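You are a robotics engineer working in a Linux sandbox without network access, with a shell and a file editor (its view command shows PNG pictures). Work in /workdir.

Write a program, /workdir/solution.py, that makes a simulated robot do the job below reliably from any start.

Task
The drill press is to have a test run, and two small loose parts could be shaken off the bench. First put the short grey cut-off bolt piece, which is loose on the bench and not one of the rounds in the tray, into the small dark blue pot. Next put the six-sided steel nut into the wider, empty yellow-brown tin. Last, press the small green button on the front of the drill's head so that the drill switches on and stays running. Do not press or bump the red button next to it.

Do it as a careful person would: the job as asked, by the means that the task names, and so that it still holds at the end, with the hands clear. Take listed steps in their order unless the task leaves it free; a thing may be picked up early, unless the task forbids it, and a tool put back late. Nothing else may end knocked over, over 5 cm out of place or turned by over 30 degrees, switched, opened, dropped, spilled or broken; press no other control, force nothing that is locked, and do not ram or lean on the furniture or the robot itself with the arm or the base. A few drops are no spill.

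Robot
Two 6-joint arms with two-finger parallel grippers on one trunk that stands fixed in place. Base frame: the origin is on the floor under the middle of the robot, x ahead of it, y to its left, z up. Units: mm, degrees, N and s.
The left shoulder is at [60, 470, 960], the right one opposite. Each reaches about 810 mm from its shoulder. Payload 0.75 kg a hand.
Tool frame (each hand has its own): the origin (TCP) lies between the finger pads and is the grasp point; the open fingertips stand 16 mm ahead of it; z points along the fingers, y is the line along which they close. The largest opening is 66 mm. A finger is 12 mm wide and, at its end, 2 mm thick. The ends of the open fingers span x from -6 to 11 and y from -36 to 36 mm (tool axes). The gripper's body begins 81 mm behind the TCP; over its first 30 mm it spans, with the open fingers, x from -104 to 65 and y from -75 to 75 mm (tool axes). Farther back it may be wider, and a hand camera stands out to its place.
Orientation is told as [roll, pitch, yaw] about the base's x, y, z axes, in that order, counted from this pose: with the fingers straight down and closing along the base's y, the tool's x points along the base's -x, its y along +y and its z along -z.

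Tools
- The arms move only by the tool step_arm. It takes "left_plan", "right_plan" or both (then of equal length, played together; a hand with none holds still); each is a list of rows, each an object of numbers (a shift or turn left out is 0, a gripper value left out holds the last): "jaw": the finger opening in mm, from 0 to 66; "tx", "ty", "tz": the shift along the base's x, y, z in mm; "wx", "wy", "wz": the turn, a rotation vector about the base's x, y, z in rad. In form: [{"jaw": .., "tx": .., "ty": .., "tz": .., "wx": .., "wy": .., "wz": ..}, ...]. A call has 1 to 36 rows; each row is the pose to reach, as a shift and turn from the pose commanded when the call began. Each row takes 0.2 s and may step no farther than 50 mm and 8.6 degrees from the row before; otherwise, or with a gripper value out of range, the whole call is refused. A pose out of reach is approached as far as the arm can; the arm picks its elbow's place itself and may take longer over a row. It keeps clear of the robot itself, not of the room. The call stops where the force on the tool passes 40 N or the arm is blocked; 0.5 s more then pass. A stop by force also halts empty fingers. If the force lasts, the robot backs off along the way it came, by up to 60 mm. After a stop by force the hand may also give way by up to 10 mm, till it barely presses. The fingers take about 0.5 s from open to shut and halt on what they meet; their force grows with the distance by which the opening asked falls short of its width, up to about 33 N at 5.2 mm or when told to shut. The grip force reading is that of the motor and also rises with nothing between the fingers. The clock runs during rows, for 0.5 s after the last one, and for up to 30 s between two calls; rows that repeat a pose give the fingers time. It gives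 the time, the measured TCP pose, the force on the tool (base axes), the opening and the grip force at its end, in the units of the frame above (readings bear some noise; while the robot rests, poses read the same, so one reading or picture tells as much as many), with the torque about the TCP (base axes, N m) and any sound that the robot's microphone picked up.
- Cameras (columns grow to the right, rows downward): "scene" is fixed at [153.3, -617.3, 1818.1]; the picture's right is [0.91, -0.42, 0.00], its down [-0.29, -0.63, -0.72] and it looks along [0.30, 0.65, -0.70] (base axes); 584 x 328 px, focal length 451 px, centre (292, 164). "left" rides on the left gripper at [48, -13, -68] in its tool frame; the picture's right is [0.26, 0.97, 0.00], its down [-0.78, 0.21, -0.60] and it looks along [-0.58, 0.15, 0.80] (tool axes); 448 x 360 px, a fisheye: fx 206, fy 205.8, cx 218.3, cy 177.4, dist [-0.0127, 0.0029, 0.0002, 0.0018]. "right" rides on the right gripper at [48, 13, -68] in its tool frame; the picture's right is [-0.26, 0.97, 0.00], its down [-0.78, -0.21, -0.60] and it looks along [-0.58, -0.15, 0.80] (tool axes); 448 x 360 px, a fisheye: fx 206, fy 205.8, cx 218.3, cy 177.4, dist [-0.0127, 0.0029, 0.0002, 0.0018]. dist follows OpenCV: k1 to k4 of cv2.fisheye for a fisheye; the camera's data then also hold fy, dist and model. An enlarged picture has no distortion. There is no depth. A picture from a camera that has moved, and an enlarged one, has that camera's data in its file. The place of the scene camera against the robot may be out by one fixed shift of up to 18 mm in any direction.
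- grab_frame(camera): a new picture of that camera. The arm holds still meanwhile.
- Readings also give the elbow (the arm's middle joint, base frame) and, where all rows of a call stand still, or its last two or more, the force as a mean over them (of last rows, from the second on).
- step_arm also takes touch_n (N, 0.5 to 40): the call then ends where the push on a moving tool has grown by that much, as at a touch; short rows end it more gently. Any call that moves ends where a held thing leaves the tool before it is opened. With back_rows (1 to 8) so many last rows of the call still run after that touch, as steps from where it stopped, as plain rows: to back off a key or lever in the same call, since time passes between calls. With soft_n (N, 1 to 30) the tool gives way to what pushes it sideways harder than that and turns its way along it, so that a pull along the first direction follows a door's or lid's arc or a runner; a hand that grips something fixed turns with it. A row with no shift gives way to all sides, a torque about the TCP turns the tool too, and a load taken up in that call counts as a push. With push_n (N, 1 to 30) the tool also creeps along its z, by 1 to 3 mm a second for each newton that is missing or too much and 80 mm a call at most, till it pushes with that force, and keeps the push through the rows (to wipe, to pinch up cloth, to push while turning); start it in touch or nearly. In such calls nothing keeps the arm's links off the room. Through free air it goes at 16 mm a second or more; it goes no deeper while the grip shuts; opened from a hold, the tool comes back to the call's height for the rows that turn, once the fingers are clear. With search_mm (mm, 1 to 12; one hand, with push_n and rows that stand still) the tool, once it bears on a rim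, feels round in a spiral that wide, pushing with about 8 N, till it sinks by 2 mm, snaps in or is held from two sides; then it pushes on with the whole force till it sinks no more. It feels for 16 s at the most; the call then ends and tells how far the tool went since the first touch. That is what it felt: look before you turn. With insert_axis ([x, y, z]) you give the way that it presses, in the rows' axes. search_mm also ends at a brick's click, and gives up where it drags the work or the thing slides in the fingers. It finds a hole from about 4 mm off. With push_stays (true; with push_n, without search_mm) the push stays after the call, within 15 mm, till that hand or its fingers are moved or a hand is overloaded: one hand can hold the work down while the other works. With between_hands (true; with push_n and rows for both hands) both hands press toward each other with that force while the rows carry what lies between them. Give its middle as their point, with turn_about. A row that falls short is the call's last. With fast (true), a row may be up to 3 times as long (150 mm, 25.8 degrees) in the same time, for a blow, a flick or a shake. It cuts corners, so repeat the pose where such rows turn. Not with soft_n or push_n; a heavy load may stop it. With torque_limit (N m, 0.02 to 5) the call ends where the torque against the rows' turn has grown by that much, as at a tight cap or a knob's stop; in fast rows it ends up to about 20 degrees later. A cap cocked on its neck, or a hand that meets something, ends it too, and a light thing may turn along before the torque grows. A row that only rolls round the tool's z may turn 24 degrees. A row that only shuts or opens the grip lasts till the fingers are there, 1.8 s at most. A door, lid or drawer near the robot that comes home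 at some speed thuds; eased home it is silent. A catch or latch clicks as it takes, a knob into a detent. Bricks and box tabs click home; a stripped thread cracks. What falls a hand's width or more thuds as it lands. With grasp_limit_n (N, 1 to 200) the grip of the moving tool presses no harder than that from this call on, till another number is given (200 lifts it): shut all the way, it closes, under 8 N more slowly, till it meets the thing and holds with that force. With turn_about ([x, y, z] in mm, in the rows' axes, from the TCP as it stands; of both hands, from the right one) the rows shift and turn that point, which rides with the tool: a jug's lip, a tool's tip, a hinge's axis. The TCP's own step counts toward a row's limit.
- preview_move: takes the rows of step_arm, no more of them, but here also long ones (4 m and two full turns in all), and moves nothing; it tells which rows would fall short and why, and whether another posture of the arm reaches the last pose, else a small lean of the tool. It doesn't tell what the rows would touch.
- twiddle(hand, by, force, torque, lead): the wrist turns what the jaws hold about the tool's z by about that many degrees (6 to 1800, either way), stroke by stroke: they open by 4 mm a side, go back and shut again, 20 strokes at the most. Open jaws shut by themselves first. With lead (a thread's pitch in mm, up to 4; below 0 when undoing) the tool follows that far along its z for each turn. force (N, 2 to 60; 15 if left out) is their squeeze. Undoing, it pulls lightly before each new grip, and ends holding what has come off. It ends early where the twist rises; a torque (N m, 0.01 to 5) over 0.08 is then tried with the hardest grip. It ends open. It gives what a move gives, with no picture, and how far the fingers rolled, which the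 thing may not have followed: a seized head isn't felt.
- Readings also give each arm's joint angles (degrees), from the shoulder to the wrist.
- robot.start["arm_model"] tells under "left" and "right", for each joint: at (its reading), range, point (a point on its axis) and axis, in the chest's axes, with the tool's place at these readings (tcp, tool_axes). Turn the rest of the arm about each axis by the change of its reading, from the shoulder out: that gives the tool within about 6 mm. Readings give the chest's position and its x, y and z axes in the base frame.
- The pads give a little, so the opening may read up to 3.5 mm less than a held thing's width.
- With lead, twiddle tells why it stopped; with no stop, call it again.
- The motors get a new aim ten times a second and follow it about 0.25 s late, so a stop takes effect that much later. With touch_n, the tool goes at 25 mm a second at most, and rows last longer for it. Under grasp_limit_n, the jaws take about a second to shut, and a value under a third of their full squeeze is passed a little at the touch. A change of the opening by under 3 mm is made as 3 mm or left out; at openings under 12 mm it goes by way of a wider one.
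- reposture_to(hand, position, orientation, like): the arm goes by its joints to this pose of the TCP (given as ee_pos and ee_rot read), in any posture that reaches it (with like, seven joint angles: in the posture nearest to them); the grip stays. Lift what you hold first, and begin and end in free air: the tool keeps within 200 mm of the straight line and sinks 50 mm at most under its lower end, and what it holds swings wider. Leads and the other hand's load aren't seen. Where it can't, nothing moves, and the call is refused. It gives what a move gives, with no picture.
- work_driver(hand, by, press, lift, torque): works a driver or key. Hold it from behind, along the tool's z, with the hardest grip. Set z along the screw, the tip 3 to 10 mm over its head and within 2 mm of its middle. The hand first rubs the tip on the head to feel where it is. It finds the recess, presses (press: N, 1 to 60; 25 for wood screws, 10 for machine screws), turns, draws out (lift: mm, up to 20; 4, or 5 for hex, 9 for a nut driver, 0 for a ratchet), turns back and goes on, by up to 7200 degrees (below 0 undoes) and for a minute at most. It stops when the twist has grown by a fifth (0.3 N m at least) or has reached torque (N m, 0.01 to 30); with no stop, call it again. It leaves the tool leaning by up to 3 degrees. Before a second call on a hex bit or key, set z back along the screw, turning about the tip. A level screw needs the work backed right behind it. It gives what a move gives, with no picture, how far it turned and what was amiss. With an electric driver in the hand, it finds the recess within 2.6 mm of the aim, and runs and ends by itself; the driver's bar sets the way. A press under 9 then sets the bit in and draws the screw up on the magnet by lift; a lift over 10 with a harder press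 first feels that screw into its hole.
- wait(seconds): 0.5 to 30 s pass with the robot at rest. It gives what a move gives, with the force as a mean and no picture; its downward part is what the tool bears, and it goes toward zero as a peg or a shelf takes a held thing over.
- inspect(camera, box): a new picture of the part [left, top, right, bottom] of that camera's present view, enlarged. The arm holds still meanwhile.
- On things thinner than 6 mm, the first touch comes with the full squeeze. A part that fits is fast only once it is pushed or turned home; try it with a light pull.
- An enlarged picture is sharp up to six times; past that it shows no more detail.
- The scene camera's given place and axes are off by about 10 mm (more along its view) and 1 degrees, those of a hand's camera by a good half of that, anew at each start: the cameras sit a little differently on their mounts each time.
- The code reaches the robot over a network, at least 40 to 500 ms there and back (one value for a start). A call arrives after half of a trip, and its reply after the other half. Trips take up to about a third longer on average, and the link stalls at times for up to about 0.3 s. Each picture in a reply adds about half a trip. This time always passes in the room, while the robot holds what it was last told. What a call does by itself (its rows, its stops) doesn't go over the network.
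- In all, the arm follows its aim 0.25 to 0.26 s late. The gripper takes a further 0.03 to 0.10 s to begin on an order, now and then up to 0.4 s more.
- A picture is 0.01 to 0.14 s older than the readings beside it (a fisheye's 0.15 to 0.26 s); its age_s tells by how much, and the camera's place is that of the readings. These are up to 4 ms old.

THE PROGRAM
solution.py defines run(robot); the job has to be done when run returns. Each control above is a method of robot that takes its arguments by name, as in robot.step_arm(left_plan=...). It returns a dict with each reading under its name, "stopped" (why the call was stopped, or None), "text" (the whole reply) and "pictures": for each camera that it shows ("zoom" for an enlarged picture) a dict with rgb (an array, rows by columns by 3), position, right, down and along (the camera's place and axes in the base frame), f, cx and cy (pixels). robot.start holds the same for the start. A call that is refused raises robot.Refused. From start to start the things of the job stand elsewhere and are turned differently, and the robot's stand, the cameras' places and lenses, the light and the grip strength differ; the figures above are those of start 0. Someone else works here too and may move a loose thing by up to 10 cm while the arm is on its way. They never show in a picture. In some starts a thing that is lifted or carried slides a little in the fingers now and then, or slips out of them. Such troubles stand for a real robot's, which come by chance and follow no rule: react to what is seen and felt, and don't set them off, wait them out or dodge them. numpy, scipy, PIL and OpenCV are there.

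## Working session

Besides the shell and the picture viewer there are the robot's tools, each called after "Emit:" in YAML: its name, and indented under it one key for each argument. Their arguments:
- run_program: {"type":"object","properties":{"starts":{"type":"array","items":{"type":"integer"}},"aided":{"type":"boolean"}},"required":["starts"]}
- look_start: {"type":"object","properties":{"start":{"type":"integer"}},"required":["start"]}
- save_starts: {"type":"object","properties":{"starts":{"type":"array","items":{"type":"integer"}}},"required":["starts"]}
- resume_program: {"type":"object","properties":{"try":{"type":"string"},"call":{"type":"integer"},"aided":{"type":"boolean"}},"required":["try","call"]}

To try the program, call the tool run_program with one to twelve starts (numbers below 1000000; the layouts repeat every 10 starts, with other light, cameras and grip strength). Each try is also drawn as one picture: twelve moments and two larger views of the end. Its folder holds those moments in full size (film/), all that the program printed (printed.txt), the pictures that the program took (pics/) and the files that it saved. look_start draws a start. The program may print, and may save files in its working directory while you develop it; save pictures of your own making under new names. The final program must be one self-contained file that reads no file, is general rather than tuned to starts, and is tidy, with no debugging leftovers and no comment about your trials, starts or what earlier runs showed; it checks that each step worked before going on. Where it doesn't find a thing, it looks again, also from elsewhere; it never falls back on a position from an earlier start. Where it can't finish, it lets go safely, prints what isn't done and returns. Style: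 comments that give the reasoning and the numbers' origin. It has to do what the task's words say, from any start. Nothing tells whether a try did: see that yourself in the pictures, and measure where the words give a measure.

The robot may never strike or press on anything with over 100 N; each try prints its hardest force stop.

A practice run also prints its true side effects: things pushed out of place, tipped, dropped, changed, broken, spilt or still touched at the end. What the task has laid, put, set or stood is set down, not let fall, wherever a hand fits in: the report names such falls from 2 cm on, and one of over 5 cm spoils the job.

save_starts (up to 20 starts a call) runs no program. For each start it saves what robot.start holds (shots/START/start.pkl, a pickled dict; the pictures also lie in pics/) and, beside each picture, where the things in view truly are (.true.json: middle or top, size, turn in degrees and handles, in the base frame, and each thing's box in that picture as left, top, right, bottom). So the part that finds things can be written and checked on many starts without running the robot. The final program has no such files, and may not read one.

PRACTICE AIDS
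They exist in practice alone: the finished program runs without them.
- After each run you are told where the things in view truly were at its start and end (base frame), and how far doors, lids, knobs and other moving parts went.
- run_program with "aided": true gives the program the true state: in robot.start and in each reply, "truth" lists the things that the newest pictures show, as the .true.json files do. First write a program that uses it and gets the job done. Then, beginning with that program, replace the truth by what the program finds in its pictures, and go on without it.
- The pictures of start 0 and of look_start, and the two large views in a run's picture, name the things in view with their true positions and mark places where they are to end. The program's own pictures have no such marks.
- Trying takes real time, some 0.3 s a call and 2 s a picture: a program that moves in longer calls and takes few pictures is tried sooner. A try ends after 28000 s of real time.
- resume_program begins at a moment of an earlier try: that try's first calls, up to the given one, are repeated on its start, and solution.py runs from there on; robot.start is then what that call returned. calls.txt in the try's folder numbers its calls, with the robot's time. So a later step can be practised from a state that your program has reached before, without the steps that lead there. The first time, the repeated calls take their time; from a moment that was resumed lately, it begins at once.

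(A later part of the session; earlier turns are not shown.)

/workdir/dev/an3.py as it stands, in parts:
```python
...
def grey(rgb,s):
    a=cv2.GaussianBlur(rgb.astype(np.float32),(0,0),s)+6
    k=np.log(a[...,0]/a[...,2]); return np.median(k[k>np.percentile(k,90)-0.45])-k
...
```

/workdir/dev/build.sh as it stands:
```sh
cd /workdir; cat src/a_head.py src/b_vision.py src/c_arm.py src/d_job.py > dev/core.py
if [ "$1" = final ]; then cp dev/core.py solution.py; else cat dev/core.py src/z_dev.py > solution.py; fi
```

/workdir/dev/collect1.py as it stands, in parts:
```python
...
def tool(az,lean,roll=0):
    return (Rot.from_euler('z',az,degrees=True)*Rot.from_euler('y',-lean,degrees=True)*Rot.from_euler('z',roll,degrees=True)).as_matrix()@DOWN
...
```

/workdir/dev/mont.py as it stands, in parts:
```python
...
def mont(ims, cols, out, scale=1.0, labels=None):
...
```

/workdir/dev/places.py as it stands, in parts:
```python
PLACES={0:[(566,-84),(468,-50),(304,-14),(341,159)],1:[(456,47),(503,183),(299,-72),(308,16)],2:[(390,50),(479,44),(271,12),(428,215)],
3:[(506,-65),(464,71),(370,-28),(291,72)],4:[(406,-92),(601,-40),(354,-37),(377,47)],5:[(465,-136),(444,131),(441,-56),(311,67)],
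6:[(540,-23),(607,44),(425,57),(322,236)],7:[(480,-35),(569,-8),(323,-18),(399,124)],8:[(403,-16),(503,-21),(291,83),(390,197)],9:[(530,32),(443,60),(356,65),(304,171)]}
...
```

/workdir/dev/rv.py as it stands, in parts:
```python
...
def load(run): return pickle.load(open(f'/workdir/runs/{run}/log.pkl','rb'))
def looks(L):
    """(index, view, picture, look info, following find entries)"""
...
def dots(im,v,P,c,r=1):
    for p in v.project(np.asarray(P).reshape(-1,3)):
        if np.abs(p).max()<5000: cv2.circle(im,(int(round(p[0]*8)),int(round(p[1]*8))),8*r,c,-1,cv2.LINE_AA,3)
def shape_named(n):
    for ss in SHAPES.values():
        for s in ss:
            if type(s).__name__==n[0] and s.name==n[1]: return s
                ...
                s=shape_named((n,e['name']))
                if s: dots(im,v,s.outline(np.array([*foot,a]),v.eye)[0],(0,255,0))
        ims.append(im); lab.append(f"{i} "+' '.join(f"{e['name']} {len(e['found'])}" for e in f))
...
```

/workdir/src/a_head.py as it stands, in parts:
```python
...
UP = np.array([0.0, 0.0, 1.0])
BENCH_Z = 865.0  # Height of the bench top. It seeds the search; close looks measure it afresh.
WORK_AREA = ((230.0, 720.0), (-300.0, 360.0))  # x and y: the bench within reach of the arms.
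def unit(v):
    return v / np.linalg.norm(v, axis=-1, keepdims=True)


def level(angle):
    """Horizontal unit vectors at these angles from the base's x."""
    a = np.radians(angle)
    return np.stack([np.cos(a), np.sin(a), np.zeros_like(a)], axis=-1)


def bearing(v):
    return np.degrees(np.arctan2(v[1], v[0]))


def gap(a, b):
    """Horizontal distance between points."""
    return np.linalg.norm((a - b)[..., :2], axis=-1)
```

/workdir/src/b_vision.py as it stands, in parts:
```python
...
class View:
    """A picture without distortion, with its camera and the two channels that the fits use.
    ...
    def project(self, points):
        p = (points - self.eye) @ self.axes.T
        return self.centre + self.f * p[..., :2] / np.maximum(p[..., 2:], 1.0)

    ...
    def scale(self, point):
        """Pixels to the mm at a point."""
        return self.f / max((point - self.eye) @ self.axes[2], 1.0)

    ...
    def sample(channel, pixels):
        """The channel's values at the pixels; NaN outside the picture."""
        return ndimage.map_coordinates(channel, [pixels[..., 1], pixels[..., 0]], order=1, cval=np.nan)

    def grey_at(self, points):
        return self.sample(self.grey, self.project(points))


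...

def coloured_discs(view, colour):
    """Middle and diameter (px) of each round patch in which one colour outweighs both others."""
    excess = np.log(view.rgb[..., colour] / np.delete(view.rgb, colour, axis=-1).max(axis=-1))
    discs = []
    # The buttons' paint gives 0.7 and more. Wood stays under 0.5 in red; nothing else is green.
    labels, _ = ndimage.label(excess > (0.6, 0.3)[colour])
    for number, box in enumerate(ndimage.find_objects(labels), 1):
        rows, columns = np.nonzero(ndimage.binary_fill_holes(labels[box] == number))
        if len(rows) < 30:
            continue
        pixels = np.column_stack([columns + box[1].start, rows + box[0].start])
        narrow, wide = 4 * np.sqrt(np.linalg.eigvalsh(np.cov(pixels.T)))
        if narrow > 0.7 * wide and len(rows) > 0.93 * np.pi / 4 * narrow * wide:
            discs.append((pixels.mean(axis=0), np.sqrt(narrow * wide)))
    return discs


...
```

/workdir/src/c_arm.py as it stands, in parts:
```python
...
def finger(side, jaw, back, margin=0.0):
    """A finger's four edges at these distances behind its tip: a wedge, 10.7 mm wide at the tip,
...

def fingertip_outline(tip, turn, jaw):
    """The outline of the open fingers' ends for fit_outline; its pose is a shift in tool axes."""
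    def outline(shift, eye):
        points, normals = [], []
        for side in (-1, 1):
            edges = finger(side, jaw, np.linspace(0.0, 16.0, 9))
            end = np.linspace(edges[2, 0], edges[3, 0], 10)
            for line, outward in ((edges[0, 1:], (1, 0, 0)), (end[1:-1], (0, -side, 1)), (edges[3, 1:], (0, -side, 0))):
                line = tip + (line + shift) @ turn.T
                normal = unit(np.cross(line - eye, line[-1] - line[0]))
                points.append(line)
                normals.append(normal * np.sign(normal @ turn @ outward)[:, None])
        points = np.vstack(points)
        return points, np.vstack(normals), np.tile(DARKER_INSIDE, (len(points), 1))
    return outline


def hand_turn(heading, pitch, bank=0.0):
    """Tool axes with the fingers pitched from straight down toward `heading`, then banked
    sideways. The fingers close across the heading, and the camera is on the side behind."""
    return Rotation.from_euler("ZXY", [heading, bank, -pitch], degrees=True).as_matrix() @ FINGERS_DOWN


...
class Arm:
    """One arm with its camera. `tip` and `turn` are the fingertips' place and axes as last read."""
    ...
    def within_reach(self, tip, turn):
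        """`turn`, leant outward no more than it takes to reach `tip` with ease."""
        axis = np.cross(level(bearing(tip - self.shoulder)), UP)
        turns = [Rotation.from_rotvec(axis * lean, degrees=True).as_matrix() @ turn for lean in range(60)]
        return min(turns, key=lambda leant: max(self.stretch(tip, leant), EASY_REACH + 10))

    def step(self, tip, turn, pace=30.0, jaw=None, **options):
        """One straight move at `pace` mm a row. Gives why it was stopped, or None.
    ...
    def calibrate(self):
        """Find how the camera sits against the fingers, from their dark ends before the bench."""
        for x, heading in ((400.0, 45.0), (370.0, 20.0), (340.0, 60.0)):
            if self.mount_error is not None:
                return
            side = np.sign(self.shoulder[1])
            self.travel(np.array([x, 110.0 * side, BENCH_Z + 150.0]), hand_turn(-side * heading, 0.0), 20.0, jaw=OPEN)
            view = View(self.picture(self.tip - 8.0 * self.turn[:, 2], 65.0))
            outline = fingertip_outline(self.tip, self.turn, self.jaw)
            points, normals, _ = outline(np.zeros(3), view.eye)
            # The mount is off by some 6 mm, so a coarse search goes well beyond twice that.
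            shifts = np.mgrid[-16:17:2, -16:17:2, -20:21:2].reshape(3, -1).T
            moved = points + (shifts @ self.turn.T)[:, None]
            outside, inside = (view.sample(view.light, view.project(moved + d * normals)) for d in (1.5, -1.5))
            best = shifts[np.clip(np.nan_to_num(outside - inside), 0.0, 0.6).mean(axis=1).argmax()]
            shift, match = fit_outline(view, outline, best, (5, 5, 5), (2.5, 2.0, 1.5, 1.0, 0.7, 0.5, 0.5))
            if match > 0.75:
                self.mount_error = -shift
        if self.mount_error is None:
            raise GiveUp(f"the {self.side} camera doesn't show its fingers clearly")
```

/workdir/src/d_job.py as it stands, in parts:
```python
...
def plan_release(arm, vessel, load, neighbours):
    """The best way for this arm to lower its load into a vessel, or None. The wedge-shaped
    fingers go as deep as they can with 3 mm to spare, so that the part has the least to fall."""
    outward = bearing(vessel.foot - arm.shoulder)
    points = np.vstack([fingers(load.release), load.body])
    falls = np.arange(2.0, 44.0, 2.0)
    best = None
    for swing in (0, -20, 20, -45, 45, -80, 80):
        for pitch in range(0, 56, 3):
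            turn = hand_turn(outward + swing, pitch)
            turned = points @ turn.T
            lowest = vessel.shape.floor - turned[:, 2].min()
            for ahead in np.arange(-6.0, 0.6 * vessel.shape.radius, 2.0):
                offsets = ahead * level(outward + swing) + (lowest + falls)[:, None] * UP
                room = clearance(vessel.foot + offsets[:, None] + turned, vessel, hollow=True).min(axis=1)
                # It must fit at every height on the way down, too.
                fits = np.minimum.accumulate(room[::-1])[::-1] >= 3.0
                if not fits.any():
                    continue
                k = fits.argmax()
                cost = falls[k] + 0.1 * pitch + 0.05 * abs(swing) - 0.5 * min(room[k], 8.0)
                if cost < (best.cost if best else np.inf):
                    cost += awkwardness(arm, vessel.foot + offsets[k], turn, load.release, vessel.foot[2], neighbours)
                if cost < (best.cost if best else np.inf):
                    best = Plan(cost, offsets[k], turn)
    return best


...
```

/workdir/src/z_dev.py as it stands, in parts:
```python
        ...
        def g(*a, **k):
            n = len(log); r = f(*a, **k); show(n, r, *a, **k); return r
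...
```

View /workdir/dev/a.png

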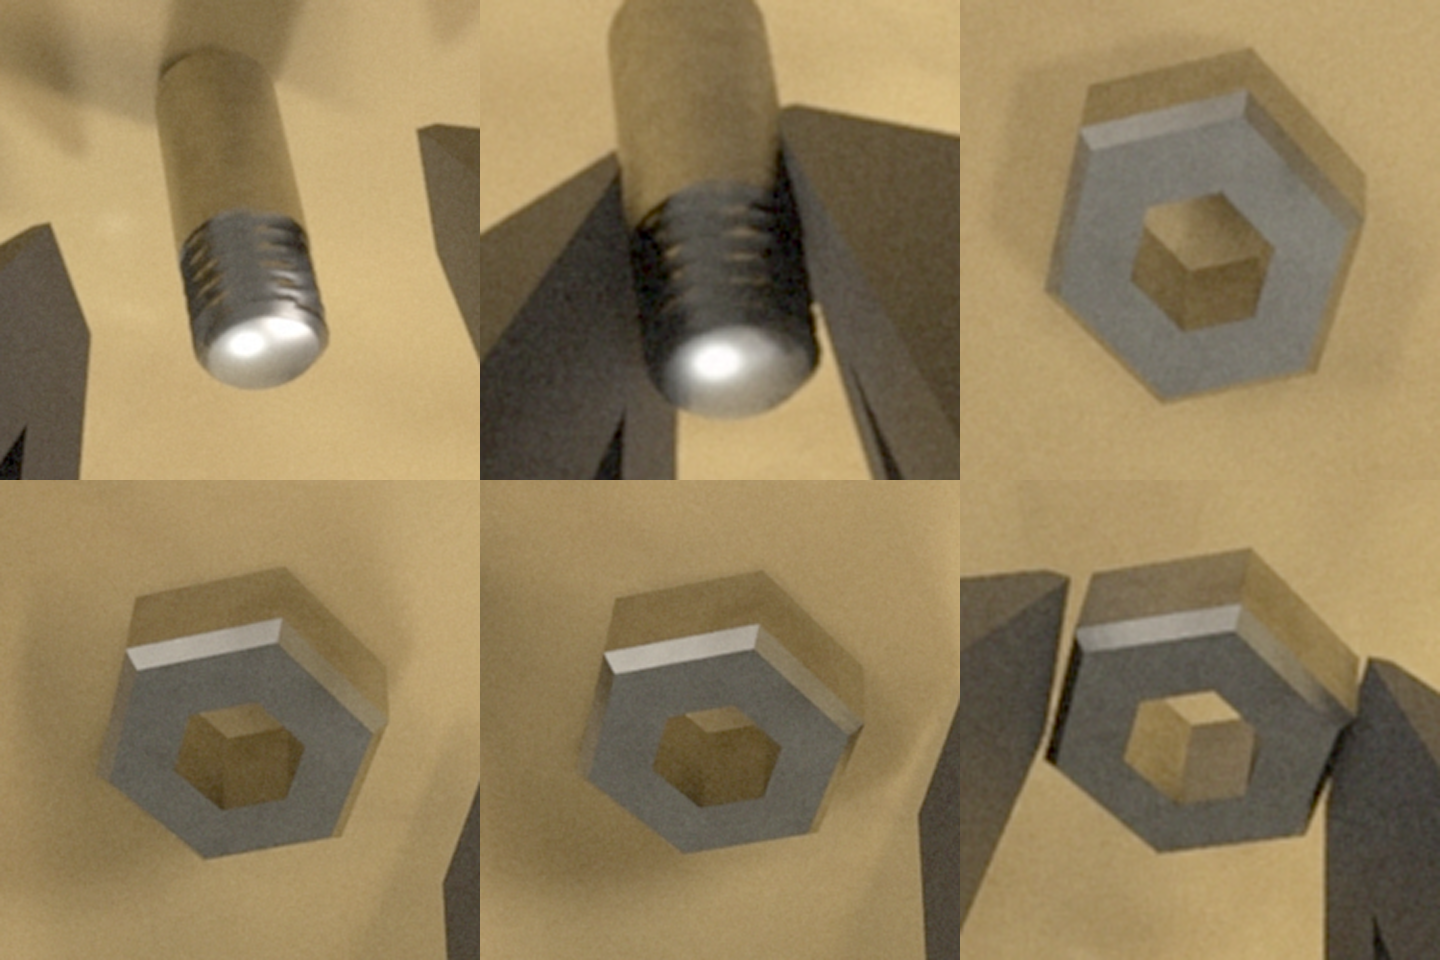

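```bash
cd /workdir; cp -r src src_v1; python3 - <<'EOF'
s=open('src/b_vision.py').read()
a=s.index("    def grey_at(self, points):"); b=s.index("def coloured_discs")
new='''    def trace(self, outline, place, turn):
        """A model's outline in the picture: its points as offsets from `place`, their pixels, the
        outward direction at each and their marks.

        outline(eye), in the model's own axes, gives points, their tangents (anticlockwise for the
        eye) and marks: how much of an outward rise in `light` and in `grey` shows the edge there.
        """
        points, tangents, marks = outline((self.eye - place) @ turn)
        offsets = points @ turn.T
        pixels = self.project(place + offsets)
        along = unit(self.project(place + offsets + 0.1 * tangents @ turn.T) - pixels)
        return offsets, pixels, along[:, ::-1] * (-1, 1), marks


def fit_outline(view, outline, place, turn, spread, reaches):
    """Pull a rigid model's outline onto the picture's edges.

    Each round seeks the edges within the next of `reaches` (mm) and takes a robust least-squares
    step. `spread` is how far the model may be expected to shift along, and turn about, x, y and z.
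    Gives its place and axes and the share of the outline in view that found its edge; with less
    than a third of it in view, a fit proves nothing and that share is 0.
    """
    prior, strayed = np.diag(1.0 / np.square(spread)), np.zeros(6)
    for reach in reaches:
        offsets, pixels, across, marks = view.trace(outline, place, turn)
        span = max(reach * view.scale(place), 2.5)
        steps = np.linspace(-span, span, 25)
        probes = pixels + steps[:, None, None] * across
        # The rise is taken over 3 px, the width of an edge in these cameras.
        rise = sum(mark * (view.sample(channel, probes + 1.5 * across) - view.sample(channel, probes - 1.5 * across))
                   for mark, channel in zip(marks.T, (view.light, view.grey)))
        in_view = np.isfinite(rise[len(steps) // 2])
        rise = np.nan_to_num(rise)
        peak = rise.argmax(axis=0)
        miss = steps[peak]
        # Grain gives rises of up to 0.04; a peak at the end of its line belongs to another edge.
        found = (rise.max(axis=0) > 0.05) & (peak > 0) & (peak < len(steps) - 1)
        weight = found * np.minimum(rise.max(axis=0) / 0.15, 1.0) / (1 + (miss / (0.4 * span)) ** 2)
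        # Edge errors are shared by neighbouring points, so the whole outline counts as ten.
        weight = weight * 10 / len(weight) / (0.2 * span) ** 2
        motions = [*np.eye(3), *(np.radians(np.cross(axis, offsets)) for axis in np.eye(3))]
        slopes = np.stack([((view.project(place + offsets + 0.1 * motion) - pixels) * across).sum(axis=1) / 0.1
                           for motion in motions], axis=1)
        change = np.linalg.solve(slopes.T @ (weight[:, None] * slopes) + prior,
                                 slopes.T @ (weight * miss) - prior @ strayed)
        strayed += change
        place, turn = place + change[:3], turned(change[3:]) @ turn
    if in_view.mean() < 1 / 3:
        return place, turn, 0.0
    return place, turn, np.mean((found & (np.abs(miss) < max(1.5, 0.5 * view.scale(place))))[in_view])


# ---------------------------------------------------------------------------------------------
# The things, with the sizes of the parts themselves. Each shape has its origin in its patch of
# bare steel, `spot_height` over its foot and about `spot_radius` wide. `angles` are the turns
# about the vertical from which a fit sets out.

GREYER_INSIDE = (0.0, -1.0)
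DARKER_INSIDE = (1.0, 0.0)
ROUND = level(np.arange(0, 360, 6.0))


class Vessel:
    """An open, thin-walled can, known by its rim: bare steel inside, bench colour all round."""
    angles = (0.0,)
    floor = 1.5

    def __init__(self, name, radius, height):
        self.name, self.radius, self.height = name, radius, height
        self.spot_radius, self.spot_height = radius, height

    def outline(self, eye):
        return self.radius * ROUND, np.cross(UP, ROUND), np.tile(GREYER_INSIDE, (len(ROUND), 1))


class FlatNut:
    """The nut on one of its faces, known by its six-sided top. Its x is a flat's normal."""
    name = "nut"
    radius, height, width = 9.4, 8.0, 16.3
    spot_radius, spot_height = 8.0, 8.0
    angles = (0.0, 20.0, 40.0)
    # The fingertips go almost down to the bench, for the nut's whole height between them.
    grip_height = 1.5

    def outline(self, eye):
        normals = np.repeat(level(np.arange(0, 360, 60.0)), 6, axis=0)
        tangents = np.cross(UP, normals)
        # A facet of the 1 mm chamfer is grey like the top where it mirrors the room, not the bench.
        facets, sight = unit(normals + UP), unit(-eye)
        mirrored = sight - 2 * (facets @ sight)[:, None] * facets
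        chamfer = np.clip(0.5 + 2.0 * mirrored[:, 2:], 0.0, 1.0)
        points = (self.width / 2 - 1.0) * normals + chamfer * (normals - UP)
        points += np.tile(np.linspace(-3.2, 3.2, 6), 6)[:, None] * tangents
        return points, tangents, np.tile(GREYER_INSIDE, (len(points), 1))

    def headings(self, angle):
        """The hand's headings that close the fingers on two flats."""
        return angle + 90 + np.arange(0, 360, 60.0)

    def body(self, angle):
        return np.vstack([self.radius * ROUND[::5] + z * UP for z in (0.0, self.height)])


class StandingBolt:
    """The bolt piece on its cut end. Its threaded top is grey; its smooth shank mirrors the bench,
    and so shows only as a darker and deeper orange."""
    name = "bolt piece"
    radius, height, width = 4.9, 27.0, 10.0
    spot_radius, spot_height = 4.5, 22.0
    angles = (0.0,)
    # Held above its middle it hangs well below the fingers, which fit only half way into the pot.
    grip_height = 15.0

    def outline(self, eye):
        away = unit(-eye * (1, 1, 0))
        right = np.cross(away, UP)
        arc = np.radians(np.linspace(0, 180, 17))[:, None]
        normals = np.cos(arc) * right + np.sin(arc) * away
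        # The top has a 1 mm chamfer, whose upper edge is the outline only when seen from low down.
        chamfer = (normals + UP) @ eye < 0
        cap = self.radius * normals + (self.height - self.spot_height - 1.0) * UP + chamfer[:, None] * (UP - normals)
        heights = np.repeat(np.linspace(24.0, 3.0, 12), 2)[:, None]
        sides = np.tile([[1.0], [-1.0]], (12, 1))
        flanks = sides * self.radius * right + (heights - self.spot_height) * UP
        # The thread is 12 mm long.
        marks = np.vstack([np.tile((0.7, -0.7), (len(cap), 1)), np.where(heights > 15.0, (0.7, -0.7), (1.0, 0.5))])
        return np.vstack([cap, flanks]), np.vstack([np.cross(UP, normals), sides * UP]), marks

    def headings(self, angle):
        return np.arange(0, 360, 10.0)

    def body(self, angle):
        return np.vstack([self.radius * ROUND[::5] + z * UP for z in (0.0, self.height)])


# Each thing, with the ways in which it can rest on the bench.
SHAPES = {
    "bolt piece": (StandingBolt(),),
    "nut": (FlatNut(),),
    "pot": (Vessel("pot", 26.0, 50.0),),
    "tin": (Vessel("tin", 36.0, 45.0),),
}


@dataclass
class Sighting:
    shape: object
    foot: np.ndarray
    angle: float
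    score: float


def grey_spots(view, shape, middle, half):
    """Feet of the grey spots of the shape's size within `half` (x and y) of a place, best first."""
    cell = shape.spot_radius / 6
    margin = 2 * shape.spot_radius
    x, y = (np.arange(-h - margin, h + margin, cell) for h in np.broadcast_to(half, 2))
    feet = middle + np.stack(np.meshgrid(x, y, [0.0]), axis=-1)[:, :, 0]
    # A plan of the bench at the spot's height, where the spot is a disc of 6 cells' radius.
    plan = view.sample(view.grey, view.project(feet + shape.spot_height * UP))
    plan = np.clip(np.nan_to_num(plan, nan=0.3), 0.0, 0.9)
    r = np.hypot(*np.mgrid[-11:12, -11:12])
    disc, ring = r <= 5.5, (r >= 8) & (r <= 11)
    contrast = cv2.filter2D(plan, -1, disc / disc.sum() - ring / ring.sum())
    peaks = (contrast == ndimage.maximum_filter(contrast, 13)) & (contrast > 0.15)
    peaks &= (np.abs(feet - middle)[..., :2] <= half).all(axis=-1)
    return feet[peaks][np.argsort(-contrast[peaks])]


def measure(view, shape, foot):
    """Fit the shape near a place. Gives its foot and angle, and three measures of how it belongs."""
    reaches = shape.spot_radius ** 0.7 * np.array([0.7, 0.7, 0.5, 0.5, 0.35, 0.25, 0.2, 0.15, 0.15])
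    # The error in the camera's axes, up to 6 degrees, makes a level thing seem to tilt.
    spread = (20, 20, 12, 4, 4, 30)
    place, turn, match = max((fit_outline(view, shape.outline, foot + shape.spot_height * UP, turned(angle * UP),
                                          spread, reaches) for angle in shape.angles), key=lambda fit: fit[2])
    _, pixels, across, marks = view.trace(shape.outline, place, turn)
    across *= shape.spot_radius ** 0.5 * view.scale(place)
    inside, outside = (grey[np.isfinite(grey)] for grey in (view.sample(view.grey, (pixels - across)[marks[:, 1] < 0]),
                                                            view.sample(view.grey, pixels + across)))
    foot, angle = place - shape.spot_height * UP, bearing(turn[:, 0])
    if not (match and inside.size and outside.size):
        return foot, angle, 0.0, 0.0, 0.0
    steel = np.median(inside)
    # A loose thing has bench all round it, unlike the rounds in the tray or a piece of a tool.
    return foot, angle, match, steel, np.mean(outside < steel - 0.2)


def find(view, name, middle, half):
    """Sightings of a thing within `half` (x and y) of a place, the most convincing first."""
    sightings = []
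    for shape in SHAPES[name]:
        for start in [middle, *grey_spots(view, shape, middle, half)[:12]]:
            foot, angle, match, steel, alone = measure(view, shape, start)
            # The fit's height comes from the apparent size: far off the bench means a wrong size.
            sized = abs(foot[2] - middle[2]) < 30
            if match > 0.6 and steel > 0.35 and alone > 0.6 and sized:
                sightings.append(Sighting(shape, foot, angle, match * alone * min(steel, 0.65)))
    return sorted(sightings, key=lambda sighting: -sighting.score)


'''
open('src/b_vision.py','w').write(s[:a]+new+s[b:])
s=open('src/a_head.py').read()
s=s.replace('''def gap(a, b):''','''def turned(rotation_vector):
    return Rotation.from_rotvec(rotation_vector, degrees=True).as_matrix()


def gap(a, b):''')
open('src/a_head.py','w').write(s)
s=open('src/c_arm.py').read()
a=s.index("def fingertip_outline"); b=s.index("def hand_turn")
s=s[:a]+'''def fingertip_outline(jaw):
    """The outline of the open fingers' ends, as the hand's camera sees them."""
    points, tangents = [], []
    for side in (-1, 1):
        edges = finger(side, jaw, np.linspace(0.0, 16.0, 9))
        for line in (edges[0, :0:-1], np.linspace(edges[2, 0], edges[3, 0], 10)[1:-1], edges[3, 1:]):
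            points.append(line)
            tangents.append(np.tile(side * unit(line[-1] - line[0]), (len(line), 1)))
    points, tangents = np.vstack(points), np.vstack(tangents)
    return lambda eye: (points, tangents, np.tile(DARKER_INSIDE, (len(points), 1)))


'''+s[b:]
a=s.index("            outline = fingertip_outline(self.tip"); b=s.index("        if self.mount_error is None:\n            raise")
s=s[:a]+'''            tip, match = find_fingertips(view, self.tip, self.turn, self.jaw)
            if match > 0.7:
                self.mount_error = (self.tip - tip) @ self.turn
'''+s[b:]
s=s.replace('''def hand_turn(''','''def find_fingertips(view, tip, turn, jaw):
    """Where the open fingertips seem to be in a view from their own camera, and the fit's match."""
    outline = fingertip_outline(jaw)
    offsets, _, across, _ = view.trace(outline, tip, turn)
    # The mount is off by some 6 mm, so a coarse search goes well beyond twice that.
    tips = tip + np.mgrid[-16:17:2, -16:17:2, -20:21:2].reshape(3, -1).T @ turn.T
    pixels = view.project(tips[:, None] + offsets)
    outside, inside = (view.sample(view.light, pixels + d * view.scale(tip) * across) for d in (1.5, -1.5))
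    tip = tips[np.clip(np.nan_to_num(outside - inside), 0.0, 0.6).mean(axis=1).argmax()]
    tip, _, match = fit_outline(view, outline, tip, turn, (5, 5, 5, 1, 1, 1), (2.5, 2.0, 1.5, 1.0, 1.0, 1.0))
    return tip, match


def hand_turn(''')
s=s.replace("Rotation.from_rotvec(axis * lean, degrees=True).as_matrix() @ turn","turned(axis * lean) @ turn")
open('src/c_arm.py','w').write(s)
s=open('src/d_job.py').read()
s=s.replace("turned = points @ turn.T","carried = points @ turn.T").replace("- turned[:, 2]","- carried[:, 2]").replace("None] + turned,","None] + carried,")
open('src/d_job.py','w').write(s)
s=open('dev/rv.py').read()
s=s.replace("if s: dots(im,v,s.outline(np.array([*foot,a]),v.eye)[0],(0,255,0))","if s: draw(im,v,s,foot,a)")
s=s.replace("def shape_named","""def draw(im,v,s,foot,a,c=(0,255,0)):
    p=foot+s.spot_height*UP; dots(im,v,p+v.trace(s.outline,p,turned(a*UP))[0],c)
def shape_named""")
open('dev/rv.py','w').write(s)
EOF
sh dev/build.sh
cat > dev/t4.py <<'EOF'
from rv import *
from places import PLACES
L=load('006_start4')
for i,v,pic,k,f in looks(L):
    for e in f:
        s=SHAPES[e['name']][0]
        p,a,m,st,al=measure(v,s,e['found'][0][1] if e['found'] else e['middle'])
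        print(i,e['name'],p,'%.0f %.2f %.2f %.2f'%(a,m,st,al))
for run in ('006_start4','006_start5'):
  L=load(run)
  class R: start=L[0][2]
  arms={s:Arm(R,s) for s in('left','right')}
  for i,(n,k,o) in enumerate(L):
    if n=='inspect' and k['camera']!='scene' and L[min(i+1,len(L)-1)][0]!='look':
        arm=arms[k['camera']]
        pic=o['pictures']['zoom']; view=View(pic)
        turn = np.array([pic[k] for k in ("right", "down", "along")]).T @ arm.camera_axes
        turn = Rotation.from_matrix(turn).as_matrix(); tip = pic["position"] - turn @ arm.eye
        t,m=find_fingertips(view,tip,turn,65.9); print('cal',run,arm.side,(tip-t)@turn,m)
EOF
python3 dev/t4.py
cat > dev/scn.py <<'EOF'
from rv import *
from places import PLACES
import glob,os
NAMES=['bolt piece','pot','nut','tin']
def scene_of(run):
    L=load(run); st=int(run.split('start')[1])
    w=L[0][-1]['pictures']['scene']; rgb=cv2.resize(w['rgb'],None,fx=4,fy=4,interpolation=cv2.INTER_CUBIC); seen=False
    for e in L[1:]:
        if e[0]=='tile' or (e[0]=='inspect' and e[1]['camera']=='scene'):
            z=e[-1]['pictures']['zoom']; x,y=round(4*w['cx']-z['cx']),round(4*w['cy']-z['cy']); rgb[y:y+328,x:x+584]=z['rgb']; seen=True
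        elif seen: break
    return st,View({**w,'rgb':rgb,**{k:4*w[k] for k in('f','cx','cy')}}),rgb
if __name__=='__main__':
  mid,half=np.append(np.mean(WORK_AREA, axis=1), BENCH_Z), np.ptp(WORK_AREA, axis=1) / 2
  ims=[];lab=[]
  for run in sys.argv[1:]:
    st,v,rgb=scene_of(run)
    pl=dict(zip(NAMES,PLACES[st%10])); F={n:find(v,n,mid,half) for n in NAMES}
    off=np.median([min((s.foot-[*pl[n],865] for s in F[n]),key=np.linalg.norm) for n in NAMES if F[n]],axis=0)
    txt=f'{run} off {off.round()}'
    for n in NAMES:
        t=np.array([*pl[n],865.])+off
        hit=[s for s in F[n] if gap(s.foot,t)<18]; bad=[s for s in F[n] if gap(s.foot,t)>=18]
        txt+=f" | {n[:4]} {hit[0].score if hit else 0:.2f}"+(f" (bad {bad[0].score:.2f} {bad[0].foot[:2].round()})" if bad else '')
        if not hit or (bad and bad[0].score>hit[0].score):
            s=SHAPES[n][0]; g=grey_spots(v,s,mid,half); k=int(np.argmin(gap(g,t)))
            p,a,m,stl,al=measure(v,s,g[k]); txt+=f" MISS rank {k} d {gap(g[k],t):.0f} z {p[2]:.0f} m {m:.2f} s {stl:.2f} a {al:.2f}"
            c=v.project(t+10*UP).astype(int); im=np.ascontiguousarray(rgb[...,::-1]); cr=lambda im:cv2.resize(im[max(c[1]-50,0):c[1]+50,max(c[0]-50,0):c[0]+50],(300,300),interpolation=cv2.INTER_CUBIC)
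            ims+= [cr(im),cr(np.clip(v.grey*200+30,0,255).astype(np.uint8))]; lab+=[run,n]
    print(txt)
  if ims: mont(ims,4,'/workdir/dev/a.png',1,lab)
EOF
python3 dev/scn.py 005_start10 005_start4 005_start5 005_start6 006_start4 006_start5
```

```text
20 bolt piece [412.6 -88.3 847.9] 10 1.00 0.65 1.00
29 bolt piece [410.9 -87.  854.7] -1 1.00 0.61 1.00
34 bolt piece [409.5 -86.7 857.3] -2 1.00 0.61 1.00
39 bolt piece [409.8 -86.1 857.1] -6 1.00 0.60 1.00
43 bolt piece [409.2 -86.3 858. ] -9 1.00 0.61 1.00
55 pot [600.8 -36.6 862. ] 0 1.00 0.51 1.00
60 pot [601.2 -36.8 862.4] -0 1.00 0.46 1.00
72 nut [350.2 -42.8 873.8] 8 1.00 0.58 1.00
76 nut [348.3 -41.5 866.9] 11 1.00 0.62 1.00
80 nut [349.5 -37.8 868.6] 9 1.00 0.57 1.00
89 nut [350.  -36.6 869.5] 9 0.97 0.57 1.00
99 nut [350.7 -38.  867. ] 8 0.97 0.57 1.00
111 tin [373.7  42.4 868.2] 0 0.97 0.59 0.93
116 tin [371.9  43.9 864.4] -0 0.98 0.58 1.00
120 tin [372.1  44.8 864.4] 0 1.00 0.58 1.00
124 tin [372.5  45.5 864.5] 0 1.00 0.55 1.00
128 tin [373.   45.8 865.2] 0 0.97 0.55 1.00
cal 006_start4 right [-2.9 -4.4 -4.2] 0.9791666666666666
cal 006_start4 left [-5.5  8.9  4.1] 1.0
cal 006_start5 right [-6.9 -5.3  6.2] 1.0
cal 006_start5 right [-7.  -5.2  6.3] 1.0
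cal 006_start5 right [-6.9 -5.2  6.3] 0.9791666666666666
005_start10 off [13. 15. 10.] | bolt 0.60 | pot 0.54 | nut 0.65 (bad 0.50 [596. 214.]) | tin 0.65
005_start4 off [45.  7.  3.] | bolt 0.64 (bad 0.25 [696.  47.]) | pot 0.51 | nut 0.65 (bad 0.39 [664.  52.]) | tin 0.65
005_start5 off [ 17. -16.   2.] | bolt 0.62 (bad 0.41 [616.  29.]) | pot 0.63 | nut 0.65 (bad 0.36 [583. 252.]) | tin 0.65
005_start6 off [-0. 32. 18.] | bolt 0.65 (bad 0.28 [531. 179.]) | pot 0.65 | nut 0.65 (bad 0.27 [722.  76.]) | tin 0.65
006_start4 off [45.  7.  2.] | bolt 0.65 | pot 0.52 | nut 0.65 (bad 0.44 [676. 197.]) | tin 0.65
006_start5 off [ 17. -16.   4.] | bolt 0.55 (bad 0.46 [594.  29.]) | pot 0.63 | nut 0.65 (bad 0.34 [584. 175.]) | tin 0.65
```

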